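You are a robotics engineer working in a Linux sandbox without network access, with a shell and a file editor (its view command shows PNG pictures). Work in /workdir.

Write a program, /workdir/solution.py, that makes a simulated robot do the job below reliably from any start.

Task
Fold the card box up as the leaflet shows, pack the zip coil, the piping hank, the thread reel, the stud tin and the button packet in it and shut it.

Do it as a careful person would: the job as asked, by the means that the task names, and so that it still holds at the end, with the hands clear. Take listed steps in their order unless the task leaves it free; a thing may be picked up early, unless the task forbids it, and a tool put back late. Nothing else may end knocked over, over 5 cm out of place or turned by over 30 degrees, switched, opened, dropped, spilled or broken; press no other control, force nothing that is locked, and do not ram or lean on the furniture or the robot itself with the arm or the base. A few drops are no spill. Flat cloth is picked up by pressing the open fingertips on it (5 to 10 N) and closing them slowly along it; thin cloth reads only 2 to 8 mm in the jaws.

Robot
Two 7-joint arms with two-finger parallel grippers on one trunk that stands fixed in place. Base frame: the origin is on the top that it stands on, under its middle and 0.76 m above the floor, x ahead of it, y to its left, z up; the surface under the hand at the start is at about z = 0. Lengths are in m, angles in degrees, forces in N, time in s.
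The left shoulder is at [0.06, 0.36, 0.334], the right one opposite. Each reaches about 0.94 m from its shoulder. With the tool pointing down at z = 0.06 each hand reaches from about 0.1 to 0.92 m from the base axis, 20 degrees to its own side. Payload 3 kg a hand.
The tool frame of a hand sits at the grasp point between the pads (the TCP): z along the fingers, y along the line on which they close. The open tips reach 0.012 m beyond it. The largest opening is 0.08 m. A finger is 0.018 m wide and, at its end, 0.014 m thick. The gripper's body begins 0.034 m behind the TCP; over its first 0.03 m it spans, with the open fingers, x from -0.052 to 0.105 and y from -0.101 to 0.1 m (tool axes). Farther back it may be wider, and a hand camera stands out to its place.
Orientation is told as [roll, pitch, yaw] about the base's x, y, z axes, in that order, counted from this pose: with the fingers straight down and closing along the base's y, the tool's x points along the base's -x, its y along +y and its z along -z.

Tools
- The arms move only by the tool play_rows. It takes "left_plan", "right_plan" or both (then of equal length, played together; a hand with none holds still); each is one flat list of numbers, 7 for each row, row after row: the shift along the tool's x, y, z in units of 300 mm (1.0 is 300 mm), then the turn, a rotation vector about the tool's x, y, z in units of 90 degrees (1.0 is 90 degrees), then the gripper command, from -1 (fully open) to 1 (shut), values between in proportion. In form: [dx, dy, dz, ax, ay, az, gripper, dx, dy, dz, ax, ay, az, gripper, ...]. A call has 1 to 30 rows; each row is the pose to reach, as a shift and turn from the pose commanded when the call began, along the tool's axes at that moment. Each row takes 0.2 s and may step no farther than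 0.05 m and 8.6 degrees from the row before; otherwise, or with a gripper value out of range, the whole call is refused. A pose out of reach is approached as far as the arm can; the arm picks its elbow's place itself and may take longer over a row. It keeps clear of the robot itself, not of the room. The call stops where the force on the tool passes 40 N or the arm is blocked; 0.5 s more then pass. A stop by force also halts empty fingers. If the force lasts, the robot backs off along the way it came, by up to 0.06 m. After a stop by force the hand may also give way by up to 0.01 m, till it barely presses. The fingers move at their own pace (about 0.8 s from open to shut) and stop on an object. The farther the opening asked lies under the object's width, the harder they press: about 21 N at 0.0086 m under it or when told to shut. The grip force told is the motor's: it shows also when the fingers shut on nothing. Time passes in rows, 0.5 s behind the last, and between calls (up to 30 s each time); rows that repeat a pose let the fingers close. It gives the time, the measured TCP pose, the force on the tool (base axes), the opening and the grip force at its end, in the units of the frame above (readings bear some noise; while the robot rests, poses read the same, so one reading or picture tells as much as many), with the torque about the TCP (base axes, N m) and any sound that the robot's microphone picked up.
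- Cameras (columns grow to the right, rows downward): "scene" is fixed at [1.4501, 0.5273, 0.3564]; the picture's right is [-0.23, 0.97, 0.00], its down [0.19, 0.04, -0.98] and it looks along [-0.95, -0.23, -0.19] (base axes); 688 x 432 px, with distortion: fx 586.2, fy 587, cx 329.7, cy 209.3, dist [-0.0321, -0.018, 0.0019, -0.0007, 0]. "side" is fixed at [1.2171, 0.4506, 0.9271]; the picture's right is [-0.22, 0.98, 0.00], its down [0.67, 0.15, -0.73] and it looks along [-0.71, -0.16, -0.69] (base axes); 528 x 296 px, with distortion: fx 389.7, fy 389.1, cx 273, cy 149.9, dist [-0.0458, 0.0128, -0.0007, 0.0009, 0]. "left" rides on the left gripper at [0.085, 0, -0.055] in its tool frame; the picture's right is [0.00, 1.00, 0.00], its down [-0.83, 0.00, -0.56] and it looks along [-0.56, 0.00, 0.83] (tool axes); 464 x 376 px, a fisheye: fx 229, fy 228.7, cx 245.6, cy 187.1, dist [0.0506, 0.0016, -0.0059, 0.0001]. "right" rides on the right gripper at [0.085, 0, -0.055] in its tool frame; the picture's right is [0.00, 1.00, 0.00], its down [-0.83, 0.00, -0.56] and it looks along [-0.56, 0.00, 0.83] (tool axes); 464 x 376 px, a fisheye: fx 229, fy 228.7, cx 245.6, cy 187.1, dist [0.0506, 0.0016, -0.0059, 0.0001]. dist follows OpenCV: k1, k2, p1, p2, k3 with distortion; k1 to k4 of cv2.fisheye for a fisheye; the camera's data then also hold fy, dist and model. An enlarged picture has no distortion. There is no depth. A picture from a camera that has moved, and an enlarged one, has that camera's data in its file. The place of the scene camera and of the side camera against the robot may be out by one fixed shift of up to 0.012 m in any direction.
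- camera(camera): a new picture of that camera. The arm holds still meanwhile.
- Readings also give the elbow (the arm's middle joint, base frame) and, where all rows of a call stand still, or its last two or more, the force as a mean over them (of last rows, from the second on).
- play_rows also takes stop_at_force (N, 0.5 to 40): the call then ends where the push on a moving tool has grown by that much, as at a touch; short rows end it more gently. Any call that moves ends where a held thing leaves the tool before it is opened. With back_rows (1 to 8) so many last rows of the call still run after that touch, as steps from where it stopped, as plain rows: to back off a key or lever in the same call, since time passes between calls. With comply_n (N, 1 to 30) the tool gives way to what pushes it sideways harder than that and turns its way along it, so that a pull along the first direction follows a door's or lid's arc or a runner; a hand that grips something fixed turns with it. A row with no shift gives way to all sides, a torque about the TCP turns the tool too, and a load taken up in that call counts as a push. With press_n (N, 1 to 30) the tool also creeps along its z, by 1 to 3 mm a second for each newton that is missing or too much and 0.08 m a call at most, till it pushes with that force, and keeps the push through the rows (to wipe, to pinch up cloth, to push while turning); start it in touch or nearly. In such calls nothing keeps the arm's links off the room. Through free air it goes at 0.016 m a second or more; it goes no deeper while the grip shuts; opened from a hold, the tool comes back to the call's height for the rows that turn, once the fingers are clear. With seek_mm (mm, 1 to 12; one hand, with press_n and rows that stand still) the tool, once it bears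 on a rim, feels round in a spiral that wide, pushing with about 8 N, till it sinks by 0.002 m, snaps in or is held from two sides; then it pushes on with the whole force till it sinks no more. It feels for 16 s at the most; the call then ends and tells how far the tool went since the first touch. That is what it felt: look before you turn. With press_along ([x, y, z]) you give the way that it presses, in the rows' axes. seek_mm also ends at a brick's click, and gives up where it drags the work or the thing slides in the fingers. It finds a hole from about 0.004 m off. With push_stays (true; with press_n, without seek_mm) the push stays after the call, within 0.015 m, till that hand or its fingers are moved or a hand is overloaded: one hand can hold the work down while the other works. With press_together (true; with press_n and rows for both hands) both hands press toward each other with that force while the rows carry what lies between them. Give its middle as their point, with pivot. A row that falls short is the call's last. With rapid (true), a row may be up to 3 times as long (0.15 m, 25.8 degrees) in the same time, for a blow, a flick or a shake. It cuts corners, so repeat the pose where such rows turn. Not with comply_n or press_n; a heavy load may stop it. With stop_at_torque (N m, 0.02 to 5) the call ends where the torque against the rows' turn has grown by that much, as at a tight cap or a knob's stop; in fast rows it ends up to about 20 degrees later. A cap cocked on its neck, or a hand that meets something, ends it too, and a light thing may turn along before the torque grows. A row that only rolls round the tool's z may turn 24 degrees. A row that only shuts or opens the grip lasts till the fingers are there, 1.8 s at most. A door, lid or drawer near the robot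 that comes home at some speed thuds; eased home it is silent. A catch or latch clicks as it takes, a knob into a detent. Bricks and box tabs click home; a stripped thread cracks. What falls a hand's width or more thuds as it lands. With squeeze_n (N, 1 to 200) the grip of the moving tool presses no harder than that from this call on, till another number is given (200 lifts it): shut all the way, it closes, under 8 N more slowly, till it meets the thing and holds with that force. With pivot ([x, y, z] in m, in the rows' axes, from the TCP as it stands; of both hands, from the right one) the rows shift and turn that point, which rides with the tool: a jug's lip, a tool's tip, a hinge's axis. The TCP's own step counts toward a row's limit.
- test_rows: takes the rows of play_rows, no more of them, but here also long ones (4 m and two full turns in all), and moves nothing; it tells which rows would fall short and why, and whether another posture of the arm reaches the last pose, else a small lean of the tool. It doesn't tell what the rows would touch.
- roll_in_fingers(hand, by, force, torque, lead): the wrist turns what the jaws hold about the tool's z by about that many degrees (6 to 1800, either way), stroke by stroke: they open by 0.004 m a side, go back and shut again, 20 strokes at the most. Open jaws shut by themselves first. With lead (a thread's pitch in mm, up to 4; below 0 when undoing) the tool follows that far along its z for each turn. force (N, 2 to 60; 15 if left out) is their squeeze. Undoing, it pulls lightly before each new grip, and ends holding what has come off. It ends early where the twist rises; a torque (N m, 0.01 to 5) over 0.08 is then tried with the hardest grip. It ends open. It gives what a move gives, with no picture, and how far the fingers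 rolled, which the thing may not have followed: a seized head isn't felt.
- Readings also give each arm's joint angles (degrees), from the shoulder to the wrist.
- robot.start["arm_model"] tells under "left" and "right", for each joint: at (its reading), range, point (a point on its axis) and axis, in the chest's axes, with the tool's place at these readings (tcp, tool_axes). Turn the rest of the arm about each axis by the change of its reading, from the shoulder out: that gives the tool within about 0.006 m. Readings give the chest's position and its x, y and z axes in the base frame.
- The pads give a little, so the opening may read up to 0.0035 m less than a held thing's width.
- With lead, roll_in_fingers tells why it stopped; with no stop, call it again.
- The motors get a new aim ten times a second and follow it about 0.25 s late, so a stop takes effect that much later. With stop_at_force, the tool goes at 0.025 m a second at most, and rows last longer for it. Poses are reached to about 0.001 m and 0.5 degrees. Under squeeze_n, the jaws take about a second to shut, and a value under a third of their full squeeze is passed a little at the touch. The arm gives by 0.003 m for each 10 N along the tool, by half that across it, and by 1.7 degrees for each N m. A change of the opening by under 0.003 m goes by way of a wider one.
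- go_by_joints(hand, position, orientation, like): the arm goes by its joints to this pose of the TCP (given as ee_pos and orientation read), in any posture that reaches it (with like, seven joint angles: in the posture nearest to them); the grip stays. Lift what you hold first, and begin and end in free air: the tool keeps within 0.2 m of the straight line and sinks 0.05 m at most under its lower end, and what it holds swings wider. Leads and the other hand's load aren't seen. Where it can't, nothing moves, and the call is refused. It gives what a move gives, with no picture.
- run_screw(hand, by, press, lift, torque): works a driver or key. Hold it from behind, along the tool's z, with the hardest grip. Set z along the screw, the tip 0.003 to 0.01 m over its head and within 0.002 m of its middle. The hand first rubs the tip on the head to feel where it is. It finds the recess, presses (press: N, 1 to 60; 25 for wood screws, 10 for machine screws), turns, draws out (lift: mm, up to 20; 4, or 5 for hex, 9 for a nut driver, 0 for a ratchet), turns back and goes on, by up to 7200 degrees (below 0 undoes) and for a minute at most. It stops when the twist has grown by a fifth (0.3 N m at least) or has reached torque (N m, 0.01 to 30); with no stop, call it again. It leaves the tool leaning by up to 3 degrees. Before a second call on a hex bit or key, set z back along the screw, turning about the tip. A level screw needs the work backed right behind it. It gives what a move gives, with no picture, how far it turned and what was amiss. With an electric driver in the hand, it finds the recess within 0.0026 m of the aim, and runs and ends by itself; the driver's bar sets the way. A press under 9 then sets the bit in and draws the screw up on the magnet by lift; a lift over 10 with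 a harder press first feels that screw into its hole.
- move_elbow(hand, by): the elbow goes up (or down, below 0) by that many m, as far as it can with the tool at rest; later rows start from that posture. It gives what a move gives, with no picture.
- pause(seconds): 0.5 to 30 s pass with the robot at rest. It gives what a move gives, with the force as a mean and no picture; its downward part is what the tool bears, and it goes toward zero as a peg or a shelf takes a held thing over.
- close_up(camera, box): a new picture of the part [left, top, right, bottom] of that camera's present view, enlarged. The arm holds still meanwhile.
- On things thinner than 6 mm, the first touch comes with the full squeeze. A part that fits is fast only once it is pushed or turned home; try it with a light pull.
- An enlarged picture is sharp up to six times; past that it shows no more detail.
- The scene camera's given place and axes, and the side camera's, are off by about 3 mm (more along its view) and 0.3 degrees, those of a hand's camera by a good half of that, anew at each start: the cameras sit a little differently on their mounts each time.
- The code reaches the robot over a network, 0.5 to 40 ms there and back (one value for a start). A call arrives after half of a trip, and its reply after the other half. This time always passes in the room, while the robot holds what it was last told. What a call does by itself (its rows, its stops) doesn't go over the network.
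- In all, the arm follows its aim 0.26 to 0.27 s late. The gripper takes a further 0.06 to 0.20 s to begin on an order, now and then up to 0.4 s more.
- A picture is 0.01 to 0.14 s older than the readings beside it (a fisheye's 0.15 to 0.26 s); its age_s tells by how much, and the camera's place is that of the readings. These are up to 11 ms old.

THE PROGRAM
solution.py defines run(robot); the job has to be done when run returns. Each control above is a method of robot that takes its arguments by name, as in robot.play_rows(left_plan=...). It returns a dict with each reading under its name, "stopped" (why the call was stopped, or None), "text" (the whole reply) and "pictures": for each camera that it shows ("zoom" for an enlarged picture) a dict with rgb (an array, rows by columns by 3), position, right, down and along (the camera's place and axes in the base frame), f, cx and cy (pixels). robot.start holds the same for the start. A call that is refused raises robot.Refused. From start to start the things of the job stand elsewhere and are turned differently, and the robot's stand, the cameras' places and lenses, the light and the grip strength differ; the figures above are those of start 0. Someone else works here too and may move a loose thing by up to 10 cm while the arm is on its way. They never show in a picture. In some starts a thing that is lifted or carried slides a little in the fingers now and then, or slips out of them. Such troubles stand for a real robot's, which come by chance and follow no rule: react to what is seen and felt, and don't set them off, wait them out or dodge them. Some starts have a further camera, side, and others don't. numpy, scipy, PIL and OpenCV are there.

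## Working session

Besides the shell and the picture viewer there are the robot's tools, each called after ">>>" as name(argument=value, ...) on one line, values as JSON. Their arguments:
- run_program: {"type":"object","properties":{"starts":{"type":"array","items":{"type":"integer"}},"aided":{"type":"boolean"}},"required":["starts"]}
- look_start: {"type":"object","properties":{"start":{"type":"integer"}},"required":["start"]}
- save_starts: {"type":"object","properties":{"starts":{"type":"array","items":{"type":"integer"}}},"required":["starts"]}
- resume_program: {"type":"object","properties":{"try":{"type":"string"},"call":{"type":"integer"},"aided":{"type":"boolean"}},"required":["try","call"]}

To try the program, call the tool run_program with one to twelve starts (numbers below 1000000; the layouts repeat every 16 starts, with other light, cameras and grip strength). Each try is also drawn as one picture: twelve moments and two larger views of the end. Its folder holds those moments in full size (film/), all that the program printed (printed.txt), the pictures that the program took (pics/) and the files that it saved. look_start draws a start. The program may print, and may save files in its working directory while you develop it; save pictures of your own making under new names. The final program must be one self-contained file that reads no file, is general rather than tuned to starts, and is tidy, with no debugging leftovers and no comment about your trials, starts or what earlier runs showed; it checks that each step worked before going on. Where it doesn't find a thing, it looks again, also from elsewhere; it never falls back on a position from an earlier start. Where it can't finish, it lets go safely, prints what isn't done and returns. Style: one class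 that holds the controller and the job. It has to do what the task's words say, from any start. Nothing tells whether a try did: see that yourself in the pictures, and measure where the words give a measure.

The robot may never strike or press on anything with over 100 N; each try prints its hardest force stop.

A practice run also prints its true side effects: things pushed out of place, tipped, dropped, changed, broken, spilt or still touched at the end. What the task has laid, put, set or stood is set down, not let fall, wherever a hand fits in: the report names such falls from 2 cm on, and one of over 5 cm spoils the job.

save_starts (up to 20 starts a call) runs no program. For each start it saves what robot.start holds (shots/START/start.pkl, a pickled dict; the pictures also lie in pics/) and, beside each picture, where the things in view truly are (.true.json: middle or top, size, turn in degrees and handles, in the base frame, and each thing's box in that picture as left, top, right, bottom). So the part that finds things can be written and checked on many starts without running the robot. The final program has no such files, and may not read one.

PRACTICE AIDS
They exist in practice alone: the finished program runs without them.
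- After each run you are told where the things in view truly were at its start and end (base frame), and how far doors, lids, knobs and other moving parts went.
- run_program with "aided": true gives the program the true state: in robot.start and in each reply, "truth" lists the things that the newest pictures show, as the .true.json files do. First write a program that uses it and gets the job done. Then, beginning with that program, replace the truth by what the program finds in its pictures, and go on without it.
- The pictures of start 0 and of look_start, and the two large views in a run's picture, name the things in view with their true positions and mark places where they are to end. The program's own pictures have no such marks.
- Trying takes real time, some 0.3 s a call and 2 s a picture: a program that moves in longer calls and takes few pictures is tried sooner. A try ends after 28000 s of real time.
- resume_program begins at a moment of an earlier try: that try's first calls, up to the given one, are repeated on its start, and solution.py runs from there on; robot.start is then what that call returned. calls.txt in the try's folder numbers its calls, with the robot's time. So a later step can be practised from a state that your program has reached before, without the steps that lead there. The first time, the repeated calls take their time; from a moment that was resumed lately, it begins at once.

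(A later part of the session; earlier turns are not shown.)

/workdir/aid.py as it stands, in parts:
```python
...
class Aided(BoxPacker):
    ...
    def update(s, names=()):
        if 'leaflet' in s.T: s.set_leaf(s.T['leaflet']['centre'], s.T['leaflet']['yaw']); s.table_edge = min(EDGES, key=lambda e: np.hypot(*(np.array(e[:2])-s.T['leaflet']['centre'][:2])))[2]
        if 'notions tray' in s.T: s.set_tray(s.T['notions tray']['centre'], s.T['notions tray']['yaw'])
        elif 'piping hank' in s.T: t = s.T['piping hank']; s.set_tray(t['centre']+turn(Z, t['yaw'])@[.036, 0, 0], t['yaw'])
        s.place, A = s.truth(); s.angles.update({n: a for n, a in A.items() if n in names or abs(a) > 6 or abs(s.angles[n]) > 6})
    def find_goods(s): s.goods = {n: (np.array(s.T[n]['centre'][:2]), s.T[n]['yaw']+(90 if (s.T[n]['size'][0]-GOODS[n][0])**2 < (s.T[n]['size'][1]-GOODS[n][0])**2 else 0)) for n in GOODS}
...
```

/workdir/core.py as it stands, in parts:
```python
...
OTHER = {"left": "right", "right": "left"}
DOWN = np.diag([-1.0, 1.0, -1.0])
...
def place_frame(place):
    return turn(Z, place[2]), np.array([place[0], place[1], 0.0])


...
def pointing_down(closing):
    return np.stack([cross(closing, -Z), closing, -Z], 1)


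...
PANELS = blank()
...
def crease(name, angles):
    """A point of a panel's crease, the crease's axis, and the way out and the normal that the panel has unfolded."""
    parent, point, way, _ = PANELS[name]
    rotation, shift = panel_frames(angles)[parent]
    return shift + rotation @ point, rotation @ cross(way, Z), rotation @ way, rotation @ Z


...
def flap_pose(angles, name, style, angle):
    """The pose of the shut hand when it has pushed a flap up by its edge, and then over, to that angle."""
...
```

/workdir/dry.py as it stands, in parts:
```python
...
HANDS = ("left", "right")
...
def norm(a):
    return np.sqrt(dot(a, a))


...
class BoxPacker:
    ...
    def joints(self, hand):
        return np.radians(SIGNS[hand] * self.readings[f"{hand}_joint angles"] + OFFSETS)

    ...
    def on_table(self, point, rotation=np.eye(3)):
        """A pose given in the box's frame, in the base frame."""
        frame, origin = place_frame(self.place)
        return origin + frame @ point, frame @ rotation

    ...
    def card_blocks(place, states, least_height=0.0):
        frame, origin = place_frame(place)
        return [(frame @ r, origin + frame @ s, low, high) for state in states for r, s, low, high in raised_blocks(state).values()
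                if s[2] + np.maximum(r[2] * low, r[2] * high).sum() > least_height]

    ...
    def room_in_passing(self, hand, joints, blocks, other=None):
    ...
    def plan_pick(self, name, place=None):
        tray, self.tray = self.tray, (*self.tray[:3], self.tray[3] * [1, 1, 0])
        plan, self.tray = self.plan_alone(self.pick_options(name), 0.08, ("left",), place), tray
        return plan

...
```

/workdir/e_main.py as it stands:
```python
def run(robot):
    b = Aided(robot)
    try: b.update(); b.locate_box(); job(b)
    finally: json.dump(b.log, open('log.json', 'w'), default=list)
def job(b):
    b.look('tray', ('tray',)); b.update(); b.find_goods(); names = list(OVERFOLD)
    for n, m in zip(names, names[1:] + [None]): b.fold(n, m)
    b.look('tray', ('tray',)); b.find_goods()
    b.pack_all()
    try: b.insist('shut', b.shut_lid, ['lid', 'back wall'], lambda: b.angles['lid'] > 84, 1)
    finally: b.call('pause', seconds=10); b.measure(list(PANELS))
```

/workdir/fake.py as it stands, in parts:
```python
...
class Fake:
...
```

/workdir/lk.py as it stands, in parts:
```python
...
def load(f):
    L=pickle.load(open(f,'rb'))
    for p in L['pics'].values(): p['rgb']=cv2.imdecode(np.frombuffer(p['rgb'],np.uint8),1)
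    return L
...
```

View /workdir/w/m.png

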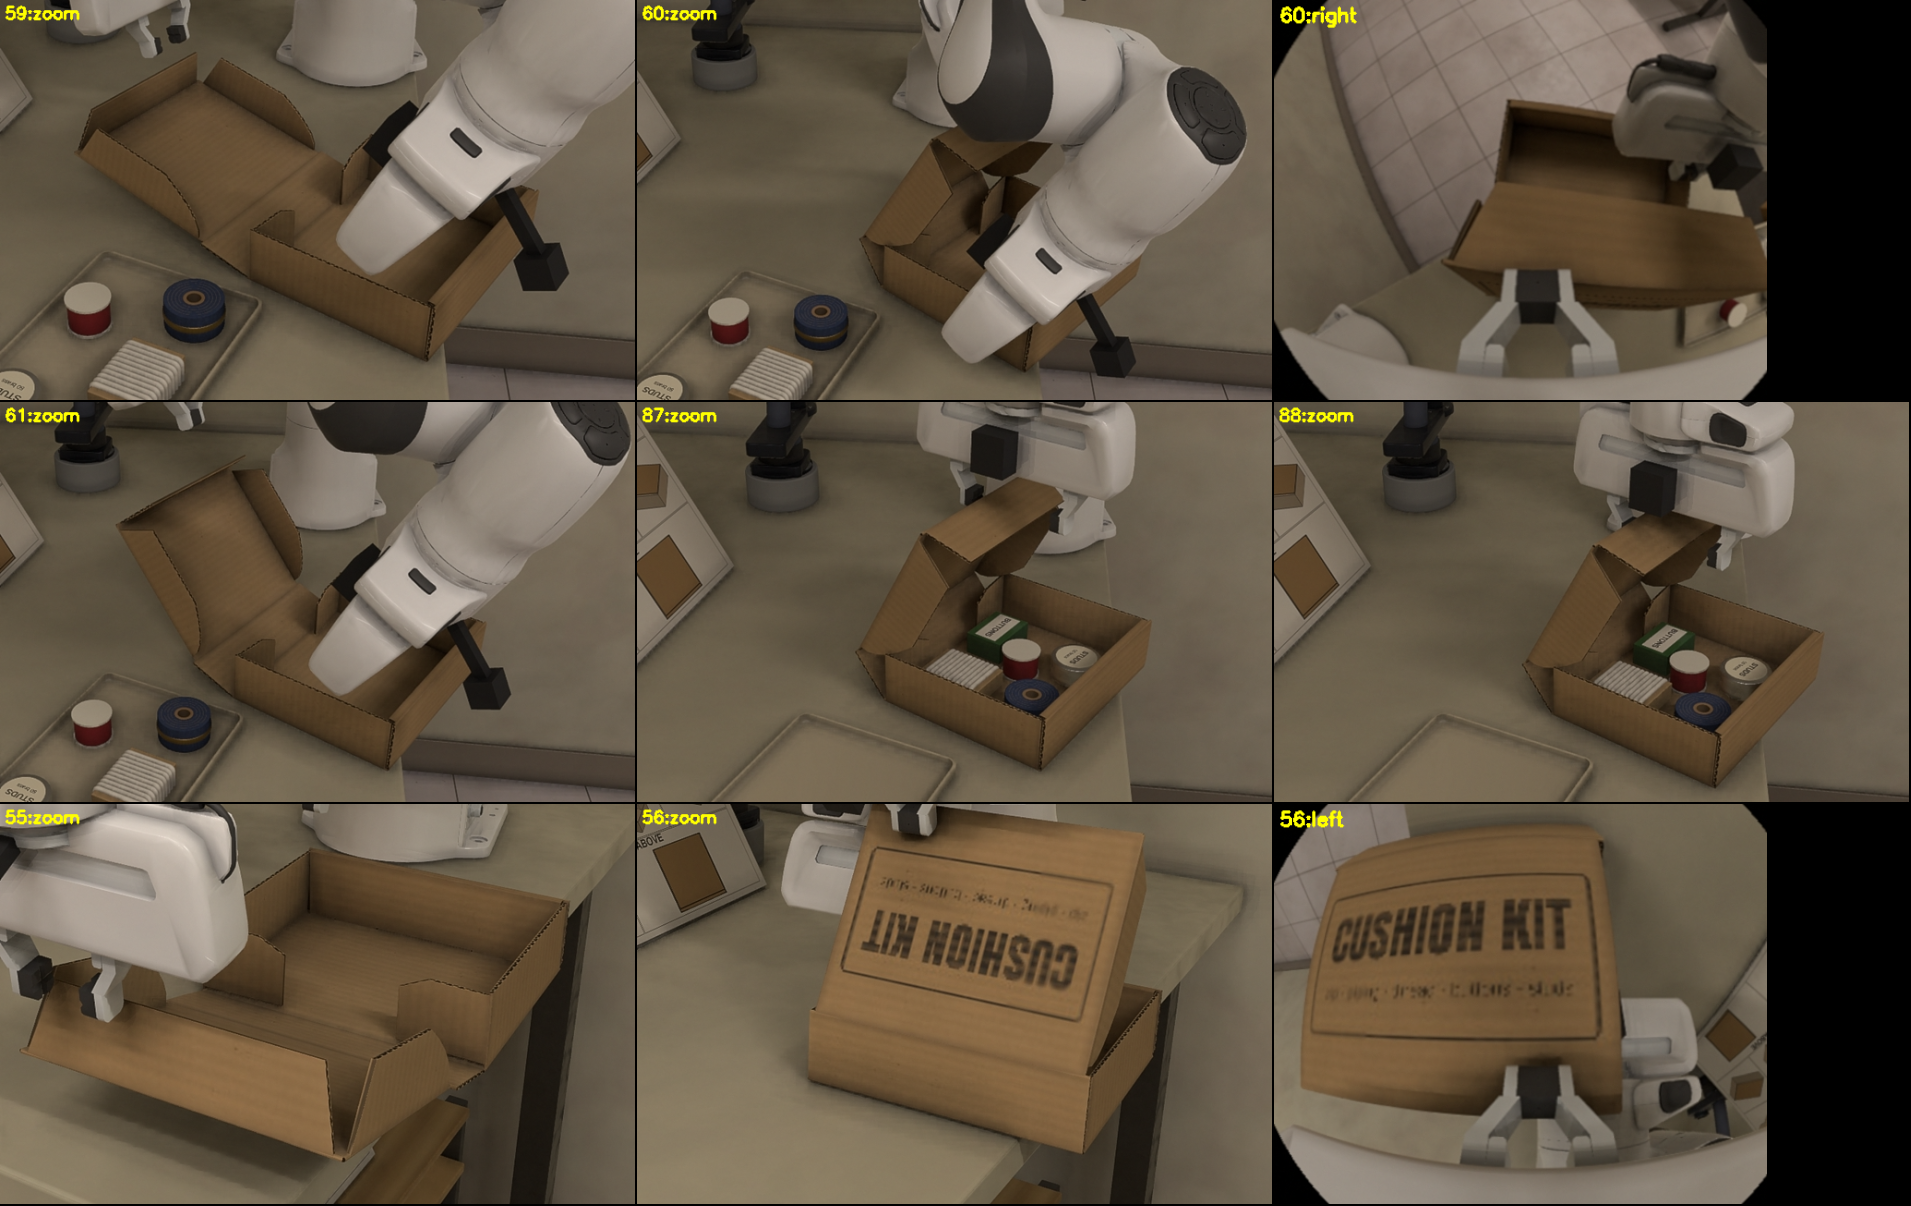

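```bash
cd /workdir && cat > t.py <<'EOF'
from core import *
import json
np.set_printoptions(suppress=True,precision=1)
for s,hand,pl,t0,t1 in ((8,'left',(.347,.252,-90),812,853),(11,'left',(.351,.477,181),712,749),(12,'right',(.467,.4,60),772,811)):
    print('==',s); F,o=place_frame(np.array(pl))
    for r in json.load(open(f'runs/067_start{s}/log.json')):
        if 'time' in r and t0<r['time']<t1 and r.get('call')=='play_rows':
            R=Rotation.from_euler("xyz", r[hand+"_orientation"], degrees=True).as_matrix() @ DOWN
            print(r['time'],1000*F.T@(np.array(r[hand+'_ee_pos'])-o),'lean %.0f'%np.degrees(np.arcsin((F.T@R)[0,2])),'F',F.T@r[hand+'_force'],'H',F.T@r[OTHER[hand]+'_force'])
A=dict.fromkeys(PANELS,0.);A.update({'back wall':17,'tuck':90})
st=dict(upright=pointing_down(crease('back wall',A)[1]),along=0,lean=32)
for a in (17,25,35,45,55,64,76,88,100,112,125): print(a,1000*flap_pose(A,'back wall',st,a)[0])
EOF
python3 t.py
```

```text
== 8
820.8 [-309.5   44.1  115.3] lean 16 F [0.5 0.5 0.6] H [ 1.   0.9 -0.3]
822.7 [-309.5   44.1  115.2] lean 16 F [-0.9  0.4 -0.6] H [0.2 0.8 0.7]
824.2 [-309.5   44.1  115.3] lean 16 F [-0.6 -0.6  0.1] H [-0.5 -0.6  7.9]
825.6 [-309.5   44.1  115.4] lean 16 F [-0.8  0.   0.2] H [ 1.3 -1.3 10.9]
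826.7 [-309.5   44.1  115.4] lean 16 F [-0.9  0.3 -0.4] H [ 3.8 -3.8 16.2]
828.7 [-308.4   44.1   57.9] lean 16 F [0.  0.2 0.6] H [ 2.5 -2.2 15.2]
830.6 [-305.1   44.2   57.4] lean 16 F [-6.2 -1.6  1. ] H [ 2.5 -2.7 16.7]
837.2 [-159.5   43.6  203.4] lean 22 F [ 0.7 -0.6  0. ] H [ 0.7  0.4 16. ]
841.3 [-18.   44.5 188.1] lean 31 F [-1.2  0.4  0.6] H [ 1.2 -0.6 16.7]
848.0 [-253.2   44.   187.5] lean 19 F [-0.3  0.2  0.4] H [ 1.5 -0.6 15.1]
848.7 [-262.2   44.4  187.7] lean 20 F [-0.2 -0.4 -0.6] H [-0.2 -0.4 13.9]
849.6 [-261.6   44.2  217.5] lean 19 F [0.3 0.4 0.2] H [-0.4  0.1 13.2]
851.7 [-261.7   44.3  217.1] lean 19 F [-0.8  0.1 -0.3] H [-0.7  0.4 -0.5]
== 11
714.8 [-310.    54.6  115.1] lean 8 F [-0.3  0.1  0. ] H [0.5 0.3 0.1]
716.8 [-310.1   54.7  115.1] lean 8 F [-0.3  0.4  0.6] H [-0.5  0.8  0.5]
718.3 [-310.1   54.7  115.1] lean 8 F [-0.5 -0.3 -0.5] H [-1.9 -0.6  7.2]
719.7 [-310.1   54.7  115.2] lean 8 F [-0.1  0.  -0.3] H [-0.3  4.6 13. ]
720.7 [-310.1   54.7  115.2] lean 8 F [ 0.1 -0.1 -0.6] H [ 0.1  4.4 13.5]
721.6 [-310.1   54.7  115.2] lean 8 F [-0.1  0.   0. ] H [ 0.9  5.9 14.8]
723.9 [-308.8   55.2   56.1] lean 8 F [ 0.3 -0.1  0.1] H [-0.9  2.5 13.9]
725.8 [-305.5   53.8   57.9] lean 7 F [-3.  -0.2  0.6] H [-0.8  2.  13.3]
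732.4 [-159.1   54.3  204. ] lean 10 F [ 0.8 -0.   0. ] H [ 1.   2.3 14.9]
736.6 [-18.2  54.2 193.1] lean 15 F [-9.7 -2.6  8.3] H [ 2.4  1.6 14.5]
743.3 [-252.6   55.6  187.5] lean 9 F [-0.5  0.3 -0.5] H [ 1.4  0.5 12.7]
744.1 [-261.7   55.3  187.9] lean 9 F [-0.4 -0.1 -0.3] H [ 0.5  0.2 13.4]
745.0 [-261.5   55.1  220. ] lean 9 F [ 0.6 -0.3  0.1] H [ 1.1  0.8 13.7]
747.0 [-262.2   55.   219.3] lean 9 F [-0.3  0.9  0.4] H [-0.1  1.  -0.3]
748.9 [-262.2   55.1  219.3] lean 9 F [ 1.4  0.6 -0.5] H [0.6 0.2 0.1]
== 12
780.0 [-308.7   54.9  114.8] lean 16 F [-0.2 -0.7 -0.2] H [-0.2 -0.5 -0.6]
782.0 [-308.7   54.9  114.8] lean 16 F [0.4 0.  0.1] H [ 1.  -0.7 -0.3]
783.5 [-308.8   55.   114.9] lean 16 F [0.8 0.4 0.2] H [-3.   3.1 10.5]
784.6 [-308.8   55.   114.9] lean 16 F [0.7 0.3 0. ] H [-2.6  2.8 15. ]
786.8 [-308.5   55.6   55.1] lean 16 F [-3.4  0.5  0.9] H [ 0.1 -0.3 12.6]
788.7 [-305.5   56.4   53.2] lean 16 F [-10.3   3.5   1.7] H [ 5.6 -2.3 11.5]
795.3 [-158.9   54.7  201.6] lean 23 F [-1.4 -0.6  2.6] H [ 5.7 -2.3 12.4]
799.4 [-18.4  63.6 198.7] lean 32 F [-15.5  11.7  18.6] H [ 8.7 -2.4 11.7]
806.0 [-260.1   54.9  184.6] lean 20 F [0.8 0.1 0.4] H [ 0.8 -0.7 11.9]
806.9 [-259.5   55.5  215.4] lean 20 F [-0.1 -0.5 -0.8] H [ 2.6 -2.1 13.2]
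808.9 [-259.5   55.5  215.1] lean 20 F [ 0.3 -0.4 -0.3] H [0.  0.9 0.7]
17 [-302.6   -0.    57. ]
25 [-291.8   -0.    85.4]
35 [-272.8   -0.   118.4]
45 [-248.3   -0.   147.6]
55 [-219.1   -0.   171.6]
64 [-189.6   -0.   188.7]
76 [-149.6   -0.   203.8]
88 [-108.6   -0.   209.8]
100 [-76.2  -0.  209.3]
112 [-46.1  -0.  200.5]
125 [-16.   -0.  184.6]
```

```bash
cd /workdir && cat fake.py dryall.sh drysum.sh; sed -n 30,227p src/1_arm.py
```

```text
"""python3 fake.py N : dry-runs solution.py (kinematics only)"""
import pickle,json,glob,sys,time,numpy as np
import dry as S
from dry import Rotation as Rot
def o2R(o): return Rot.from_euler('xyz',o,degrees=True).as_matrix()@S.DOWN
class Fake:
    class Refused(Exception): pass
    def __init__(s,i):
        s.start=pickle.load(open(f'shots/{i}/start.pkl','rb')); T={}
        for f in glob.glob(f'shots/{i}/pics/*.true.json'):
            for t in json.load(open(f))['things']: T[t['name']]=t
        s.start['truth']=list(T.values()); s.st={k:v for k,v in s.start.items() if k not in ('truth','pictures')}; s.st['stopped']=None; s.st['text']=''; s.n=0
    def go_by_joints(s,hand,position,orientation,like=None):
        s.st['time']+=1.2+np.abs(np.array(like)-s.st[hand+'_joint angles']).max()/45
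        s.st.update({hand+'_ee_pos':position,hand+'_orientation':orientation,hand+'_joint angles':like}); return dict(s.st)
    def play_rows(s,**k):
        for h in S.HANDS:
            if h+'_plan' not in k: continue
            rows=np.array(k[h+'_plan']).reshape(-1,7); assert 0<len(rows)<=30 and np.isfinite(rows).all() and np.abs(rows[:,6]).max()<=1
            d=np.diff(np.vstack([np.zeros(7),rows]),axis=0); assert np.linalg.norm(d[:,:3],axis=1).max()*.3<=.05 and np.linalg.norm(d[:,3:6],axis=1).max()*90<=8.6,'step too long'
            p=np.array(s.st[h+'_ee_pos']); R=o2R(s.st[h+'_orientation']); q=np.radians(S.SIGNS[h]*s.st[h+'_joint angles']+S.OFFSETS)[None]
            for r in rows:
                P=p+R@r[:3]*.3; Q=R@Rot.from_rotvec(r[3:6]*np.pi/2).as_matrix(); q,e=S.follow(h,q,P[None],Q[None])
            if e>.002 or (q<S.LIMITS[h][0]).any() or (q>S.LIMITS[h][1]).any(): print('FAKE out of reach',h,e,np.degrees(q).round())
            w=(1-rows[-1,6])*.04; w=.074 if abs(w-.066)<1e-6 else max(w,.003)
            s.st.update({h+'_ee_pos':P.tolist(),h+'_orientation':Rot.from_matrix(Q@S.DOWN).as_euler('xyz',degrees=True).tolist(),h+'_joint angles':S.SIGNS[h]*(np.degrees(q[0])-S.OFFSETS),h+'_grip_width':w})
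        s.st['time']+=len(rows)*.2+.5; return dict(s.st,text='heard: click')
    def camera(s,**k): return dict(s.st)
    close_up=pause=camera
A=S.Aided; up=A.update
def update(s,names=()):
    if s.place is None: up(s)
A.look=lambda s,*a:None; A.update=update; A.peak=lambda s,p:None; A.push=lambda s,*a,**k:True
def measure(s,names,hands=None):
    if hands: s.angles[names[0]]=8; return
    if 'side' in ' '.join(names) and len(names)==1:
        for e in S.EARS:
            if e.split()[0]==names[0].split()[0]: s.angles[e]=-35
    if 'back ear' in ' '.join(names): s.angles[names[0]]=90
    if 'lid' in names[:1]: s.angles['lid']=90
    if names[:1]==['back wall'] and s.angles['back wall']<8: s.angles['back wall']=15
    print('   t=%.0f cpu=%.0f'%(s.readings['time'],time.process_time()-s.t0),s.place.round(3))
A.measure=measure
if __name__=='__main__':
    S.FULL=len(sys.argv)>2; S.run(Fake(int(sys.argv[1])))
#!/bin/sh
export OMP_NUM_THREADS=1 OPENBLAS_NUM_THREADS=1
cat src/[1-8]*.py aid.py e_main.py > dry.py; rm -f w/f/*
echo ${@:-0 1 2 3 4 5 6 7 8 9 10 11 12 13 14 15} | tr ' ' '\n' | xargs -P ${P:-2} -I{} sh -c 'timeout 900 python3 -u fake.py {} > w/f/{}.txt 2>&1'
#!/bin/sh
for f in $(ls w/f | sort -n); do g=w/f/$f; echo ${f%.txt} slides $(grep -c slide $g) $(grep "t=" $g | tail -1 | cut -c1-22) OOR $(grep -c FAKE $g) minclear $(grep -o "clear [0-9.]*" $g | cut -c9- | sort | head -3) "|" $(grep "^fold\|^pack\|^shut" $g | tail -1) $(tail -1 $g | grep Error | cut -c1-70); done
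    a = np.radians(degrees)
    return np.eye(3) + np.sin(a) * k + (1 - np.cos(a)) * k @ k


def cross(a, b):
    return a[..., [1, 2, 0]] * b[..., [2, 0, 1]] - a[..., [2, 0, 1]] * b[..., [1, 2, 0]]


def dot(a, b):
    return np.einsum("...i,...i", a, b)


def norm(a):
    return np.sqrt(dot(a, a))


def unit(a):
    return a / norm(a)[..., None]


def block_distance(points, block):
    """Signed distance of points from a block (rotation, shift, low corner, high corner)."""
    rotation, shift, low, high = block
    x, y, z = np.abs(rotation.T @ (points - shift).reshape(-1, 3).T - (low + high)[:, None] / 2) - (high - low)[:, None] / 2
    outside = np.sqrt(np.maximum(x, 0) ** 2 + np.maximum(y, 0) ** 2 + np.maximum(z, 0) ** 2)
    return (outside + np.minimum(np.maximum(np.maximum(x, y), z), 0)).reshape(points.shape[:-1])


def sphere_gap(a, a_radii, b, b_radii):
    """Least distance between two sets of spheres, less what the robot itself keeps between its parts."""
    square = (a * a).sum(-1)[..., :, None] + (b * b).sum(-1)[..., None, :] - 2 * a @ np.swapaxes(b, -1, -2)
    return (np.sqrt(np.maximum(square, 0)) - a_radii[:, None] - b_radii).min((-1, -2)) - 0.022


def place_frame(place):
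    return turn(Z, place[2]), np.array([place[0], place[1], 0.0])


def place_span(a, b):
    """How far apart two places are, a turn counted by the way that the walls make."""
    d = np.abs(np.asarray(a) - b)
    return np.hypot(d[..., 0], d[..., 1]) + 0.002 * d[..., 2]


def place_line(a, b, step):
    return a + (b - a) * np.linspace(0, 1, int(place_span(a, b) / step) + 2)[:, None]


# -------------------------------------------------------------------------------------------------------------- arms

LINK_A = (0, 0, 0, 0.0825, -0.0825, 0, 0.088)
LINK_D = (0.333, 0, 0.316, 0, 0.384, 0, 0)
LINK_TWIST = np.radians([0, -90, 90, 90, -90, 90, 90])
TOOL = np.array([[-1, 0, 0, 0], [0, -1, 0, 0], [0, 0, 1, 0.207], [0, 0, 0, 1]])
FOOT = {"left": np.array([0.06, 0.36, 0.001]), "right": np.array([0.06, -0.36, 0.001])}
SIGNS = {"left": np.array([-1, 1, -1, -1, -1, -1, -1]), "right": np.array([1, 1, 1, -1, 1, -1, 1])}
OFFSETS = np.array([0, 0, 0, 0, 0, 180, 0])
LIMITS = {hand: np.radians([[-164, -99, -164, -174, -164, 1, low], [164, 99, 164, -6, 164, 213, low + 328]])
          for hand, low in (("left", -119), ("right", -209))}
PARKED = {"left": np.radians([(35, -25, 0, -135, 0, 110, 30), (75, -20, 0, -125, 0, 105, 60), (0, -15, 0, -105, 0, 90, 0)]),
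          "right": np.radians([(30, -25, 0, -115, 0, 90, 0), (45, -20, 0, -95, 0, 75, 0), (0, -30, 0, -115, 0, 85, 0)])}

# Spheres that cover the right arm (link, x, y, z, radius); link 7 is the hand. The left arm is its mirror image.
SPHERES = np.array(
    [(0, 0, -.08, 0, .055), (0, 0, -.03, 0, .06), (0, 0, 0, -.12, .06), (0, 0, 0, -.17, .06),
     (1, 0, 0, .03, .055), (1, 0, 0, .08, .055), (1, 0, -.06, .03, .055), (1, 0, -.12, 0, .055), (1, 0, -.17, 0, .055),
     (2, 0, 0, -.06, .05), (2, 0, 0, -.1, .06), (2, .08, .06, 0, .052), (2, .08, .02, 0, .052),
     (3, 0, 0, .02, .052), (3, 0, 0, .06, .052), (3, -.08, .095, 0, .055), (3, -.08, .06, 0, .052),
     (4, 0, .03, 0, .05), (4, 0, .082, 0, .05), (4, 0, 0, -.22, .052), (4, 0, .052, -.18, .04), (4, 0, .08, -.14, .032),
     (4, 0, .087, -.1, .032), (4, 0, .093, -.055, .034),
     (5, 0, 0, .009, .05), (5, .088, .035, 0, .045), (5, .088, 0, 0, .045), (5, .088, -.03, 0, .045),
     (7, 0, 0, -.127, .045), (7, .085, 0, -.06, .024), (7, .055, 0, -.085, .022), (7, -.034, 0, -.055, .021)]
    + [(7, 0, y, z, .028) for y in (-.078, -.04, 0, .04, .078) for z in (-.055, -.08)])
LINK = SPHERES[:, 0].astype(int)
RADII = SPHERES[:, 4].astype(np.float32)
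SHOULDER, ARM, WRIST, PALM = LINK <= 1, LINK >= 2, LINK >= 4, LINK == 7
MIRROR = np.where(((LINK % 2 == 0) | PALM)[:, None], [1, -1, 1], [1, 1, -1])
SPHERE_MAP = {hand: np.einsum("nk,nj->kjn", np.eye(8)[LINK], np.c_[SPHERES[:, 1:4] * mirror, np.ones(len(LINK))])
              .reshape(32, -1).astype(np.float32) for hand, mirror in (("left", MIRROR), ("right", 1))}


def joint_frames(hand, joints):
    """The frames of the seven links and of the tool, for any stack of postures."""
    joints = np.asarray(joints)
    links = np.zeros(joints.shape + (4, 4))
    c, s, ca, sa = np.cos(joints), np.sin(joints), np.cos(LINK_TWIST), np.sin(LINK_TWIST)
    links[..., 0, 0], links[..., 0, 1], links[..., 0, 3], links[..., 3, 3] = c, -s, LINK_A, 1
    links[..., 1, 0], links[..., 1, 1], links[..., 1, 2], links[..., 1, 3] = s * ca, c * ca, -sa, -sa * LINK_D
    links[..., 2, 0], links[..., 2, 1], links[..., 2, 2], links[..., 2, 3] = s * sa, c * sa, ca, ca * LINK_D
    links[..., 0, :3, 3] += FOOT[hand]
    frames = list(itertools.accumulate(np.moveaxis(links, -3, 0), np.matmul))
    return np.stack(frames + [frames[-1] @ TOOL], -3)


def arm_spheres(hand, joints):
    rows = np.swapaxes(joint_frames(hand, joints)[..., :3, :], -2, -3).astype(np.float32)
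    return np.swapaxes((rows.reshape(-1, 32) @ SPHERE_MAP[hand]).reshape(*rows.shape[:-2], -1), -1, -2)


def tip_spheres(points, rotations, width):
    """Spheres of 0.014 m radius round the fingers."""
    local = np.array([(0, side * (width / 2 + out), z) for side in (1, -1) for out, z in ((0.006, 0.0), (0.013, -0.02))])
    return points[..., None, :] + local @ np.swapaxes(rotations, -1, -2)


def solve_arm(hand, points, rotations, step):
    """Postures that reach the poses, for angles of the last joint `step` degrees apart, with the index of their pose."""
    low, high = LIMITS[hand]
    grid, inwards = np.arange(low[6], high[6], np.radians(step)), FOOT[hand] + 0.333 * Z - points + 0.207 * rotations[..., 2]
    in_plane = np.arctan2(-dot(rotations[..., 1], inwards), dot(rotations[..., 0], inwards))
    index, q7 = np.repeat(np.arange(len(points)), len(grid)), (grid + (in_plane[:, None] - low[6]) % np.radians(step)).ravel()
    x7, y7, z7 = -rotations[index, :, 0], -rotations[index, :, 1], rotations[index, :, 2]
    c7, s7 = np.cos(q7)[:, None], np.sin(q7)[:, None]
    x6, y6, z6 = c7 * x7 - s7 * y7, -z7, s7 * x7 + c7 * y7
    to_shoulder = FOOT[hand] + 0.333 * Z - (points[index] - 0.207 * z7 - 0.088 * x6)
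    reach, upper, lower = norm(to_shoulder), np.hypot(0.316, 0.0825), np.hypot(0.384, 0.0825)
    found = []
    with np.errstate(invalid="ignore"):
        q4 = (np.arccos((upper ** 2 + lower ** 2 - reach ** 2) / (2 * upper * lower))
              + np.arctan2(0.316, 0.0825) + np.arctan2(0.384, 0.0825) - 2 * np.pi)
        lean = np.arctan2(0.0825, 0.384) + np.arccos((reach ** 2 + lower ** 2 - upper ** 2) / (2 * reach * lower))
        along, across = dot(to_shoulder, x6), dot(to_shoulder, y6)
        spread = np.arccos(-reach * np.cos(lean) / np.hypot(along, across))
        c4, s4 = np.cos(q4)[:, None], np.sin(q4)[:, None]
        for wrist in (1, -1):
            q6 = (np.arctan2(along, across) + wrist * spread + 0.5) % (2 * np.pi) - 0.5
            c6, s6 = np.cos(q6)[:, None], np.sin(q6)[:, None]
            z5, x5 = s6 * x6 + c6 * y6, c6 * x6 - s6 * y6
            x4 = unit(to_shoulder - dot(to_shoulder, z5)[:, None] * z5)
            q5 = np.arctan2(-dot(x5, cross(x4, z5)), dot(x5, x4))
            x3, z3 = c4 * x4 - s4 * z5, s4 * x4 + c4 * z5
            for shoulder in (1, -1):
                q1 = np.arctan2(shoulder * z3[:, 1], shoulder * z3[:, 0])
                z2 = np.stack([-np.sin(q1), np.cos(q1), 0 * q1], 1)
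                q3 = np.arctan2(dot(x3, z2), dot(x3, cross(z2, z3)))
                found.append(np.stack([q1, shoulder * np.arccos(z3[:, 2]), q3, q4, q5, q6, q7], 1))
    joints = np.vstack(found)
    good = ((joints > low) & (joints < high)).all(1) & (np.abs(joints[:, [0, 2, 4]]) < [2.0, 1.35, 2.2]).all(1)
    return joints[good], np.tile(index, 4)[good]


def follow(hand, joints, points, rotations):
    """Where rows take the postures on their way to the poses, and by how much they miss."""
    for _ in range(4):
        frames = joint_frames(hand, joints)
        axes, tool = frames[:, :7, :3, 2], frames[:, 7]
        jacobian = np.concatenate([cross(axes, tool[:, None, :3, 3] - frames[:, :7, :3, 3]), axes], 2)
        error = np.c_[points - tool[:, :3, 3], cross(np.swapaxes(tool[:, :3, :3], 1, 2), np.swapaxes(rotations, 1, 2)).sum(1) / 2]
        square = np.swapaxes(jacobian, 1, 2) @ jacobian + 1e-4 * np.eye(6)
        joints = joints + (jacobian @ np.linalg.solve(square, error[..., None]))[..., 0]
    return joints, np.abs(error).max(1)


# -------------------------------------------------------------------------------------------------------------- hand

TIP = 0.0123
PAD = 0.0145
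BODY = np.array(
    [(side * x, y, z) for y in np.linspace(-0.1, 0.1, 21) for side in (1, -1)
     for x, z in ((.006, -.0345), (.019, -.0345), (.023, -.046), (.026, -.06), (.027, -.08), (.028, -.105))]
    + [(0, y, z) for y in (-0.101, 0.101) for z in (-.046, -.06, -.08, -.1)]
    + [(x, y, z) for y in (-0.016, 0, 0.016) for x, z in ((-.052, -.045), (-.04, -.045), (-.052, -.06), (-.052, -.081), (.075, -.063),
                                                          (.096, -.049), (.11, -.069), (.06, -.077), (.04, -.087))])


def finger_points(width, step=0.0115):
    """Points on the two fingers at an opening, in the tool's frame."""
    points = []
    for z in np.arange(TIP, -0.0346, -step):
        outer = PAD + np.clip((-0.0055 - z) * 0.55, 0, 0.0105)
        inner, half = (0.0, 0.009) if z > -0.0056 else (outer - 0.011, 0.01)
        points += [(x, y, z) for x in (-half, half) for y in np.linspace(inner, outer, 4)] + [(0, outer, z)]
    points = np.array(points) + Y * width / 2
    return np.vstack([points, points * [1, -1, 1]])


SHUT_FINGERS = finger_points(0, 0.0015)


def lowest_point(points):
    """The middle of the lowest of the points."""
    bottom = points[:, 2].min()
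    return np.r_[points[points[:, 2] < bottom + 0.001, :2].mean(0), bottom]


def pointing_down(closing):
    return np.stack([cross(closing, -Z), closing, -Z], 1)


def leanings(yaws, pitches, rolls=(0,)):
    return [(turn(Z, yaw) @ DOWN @ turn(X, roll) @ turn(Y, pitch), abs(pitch) + abs(roll))
            for yaw in yaws for pitch in pitches for roll in rolls]


def above(point, height=0.115):
    return np.r_[point[:2], max(height, point[2] + 0.03)]
```

```bash
cd /workdir && export OMP_NUM_THREADS=1 OPENBLAS_NUM_THREADS=1; cat src/[1-8]*.py aid.py e_main.py > dry.py; cat > t.py <<'EOF'
import fake, dry as S, pickle, numpy as np
L=pickle.load(open('runs/067_start11/look061.pkl','rb'))
r=fake.Fake(11); r.st.update(L['readings']); r.start.update(L['readings'])
b=S.Aided(r); b.update(); b.find_goods(); b.place=L['place']; b.angles=L['angles']
print(b.tray[1],b.goods)
plan=b.plan_pick('thread reel'); print(plan['clear'],np.degrees(plan['postures']['left']).round(),np.degrees(plan['postures']['right']).round(), np.degrees(b.joints('left')).round(),np.degrees(b.joints('right')).round())
blocks=b.card_blocks(b.place,[b.angles]); goal=[plan['postures'][h] for h in S.HANDS]
ends=np.array([[b.joints(h) for h in S.HANDS],goal])
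print([[b.room_in_passing(S.HANDS[i], end[i:i + 1], blocks, end[1 - i])[0] for i in (0, 1)] for end in ends])
print([[b.room_in_passing(S.HANDS[i], end[i:i + 1], [], end[1 - i])[0] for i in (0, 1)] for end in ends])
print(plan['work']['poses'][0][0], b.on_table(*plan['work']['poses'][0]))
# lid length
import glob
d=[]
for f in glob.glob('runs/067_start*/look*.pkl')[::3]:
    T=pickle.load(open(f,'rb'))['truth']
    if 'card box lid' in T and 'card box lid flap' in T:
        a,c=T['card box lid'],T['card box lid flap']; v=np.array(a['pivot'])-c['pivot']; d.append((np.linalg.norm(v),2*np.linalg.norm(np.array(c['centre'])-c['pivot'])))
print(len(d),np.mean(d,0))
EOF
python3 t.py
```

```text
[0.66821389 0.21190098 0.        ] {'thread reel': (array([0.656, 0.275]), 152.0), 'piping hank': (array([0.7  , 0.195]), 242.0), 'button packet': (array([0.655, 0.111]), 242.0), 'zip coil': (array([0.742, 0.274]), 152.0), 'stud tin': (array([0.606, 0.177]), 152.0)}
0.007934120538118199 [ -67.   54.   65. -111.  -60.  122.   43.] [  30.  -25.    0. -115.    0.   90.    0.] [ -15.   15.   23. -116.   -6.  120.  190.] [ 74.  64.  -7. -49.   7. 113. -46.]
[[np.float64(0.024932950735092163), np.float64(0.024932950735092163)], [np.float64(-0.025764415218254032), np.float64(0.03664995729923248)]]
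[[np.float64(0.024932950735092163), np.float64(0.024932950735092163)], [np.float64(0.053999999999999965), np.float64(0.03664995729923248)]]
[-0.23667585 -0.15295928  0.115     ] (array([0.656, 0.275, 0.115]), array([[-0.96592583,  0.25881905,  0.        ],
       [ 0.25881905,  0.96592583,  0.        ],
       [ 0.        ,  0.        , -1.        ]]))
53 [0.16304468 0.04436206]
```

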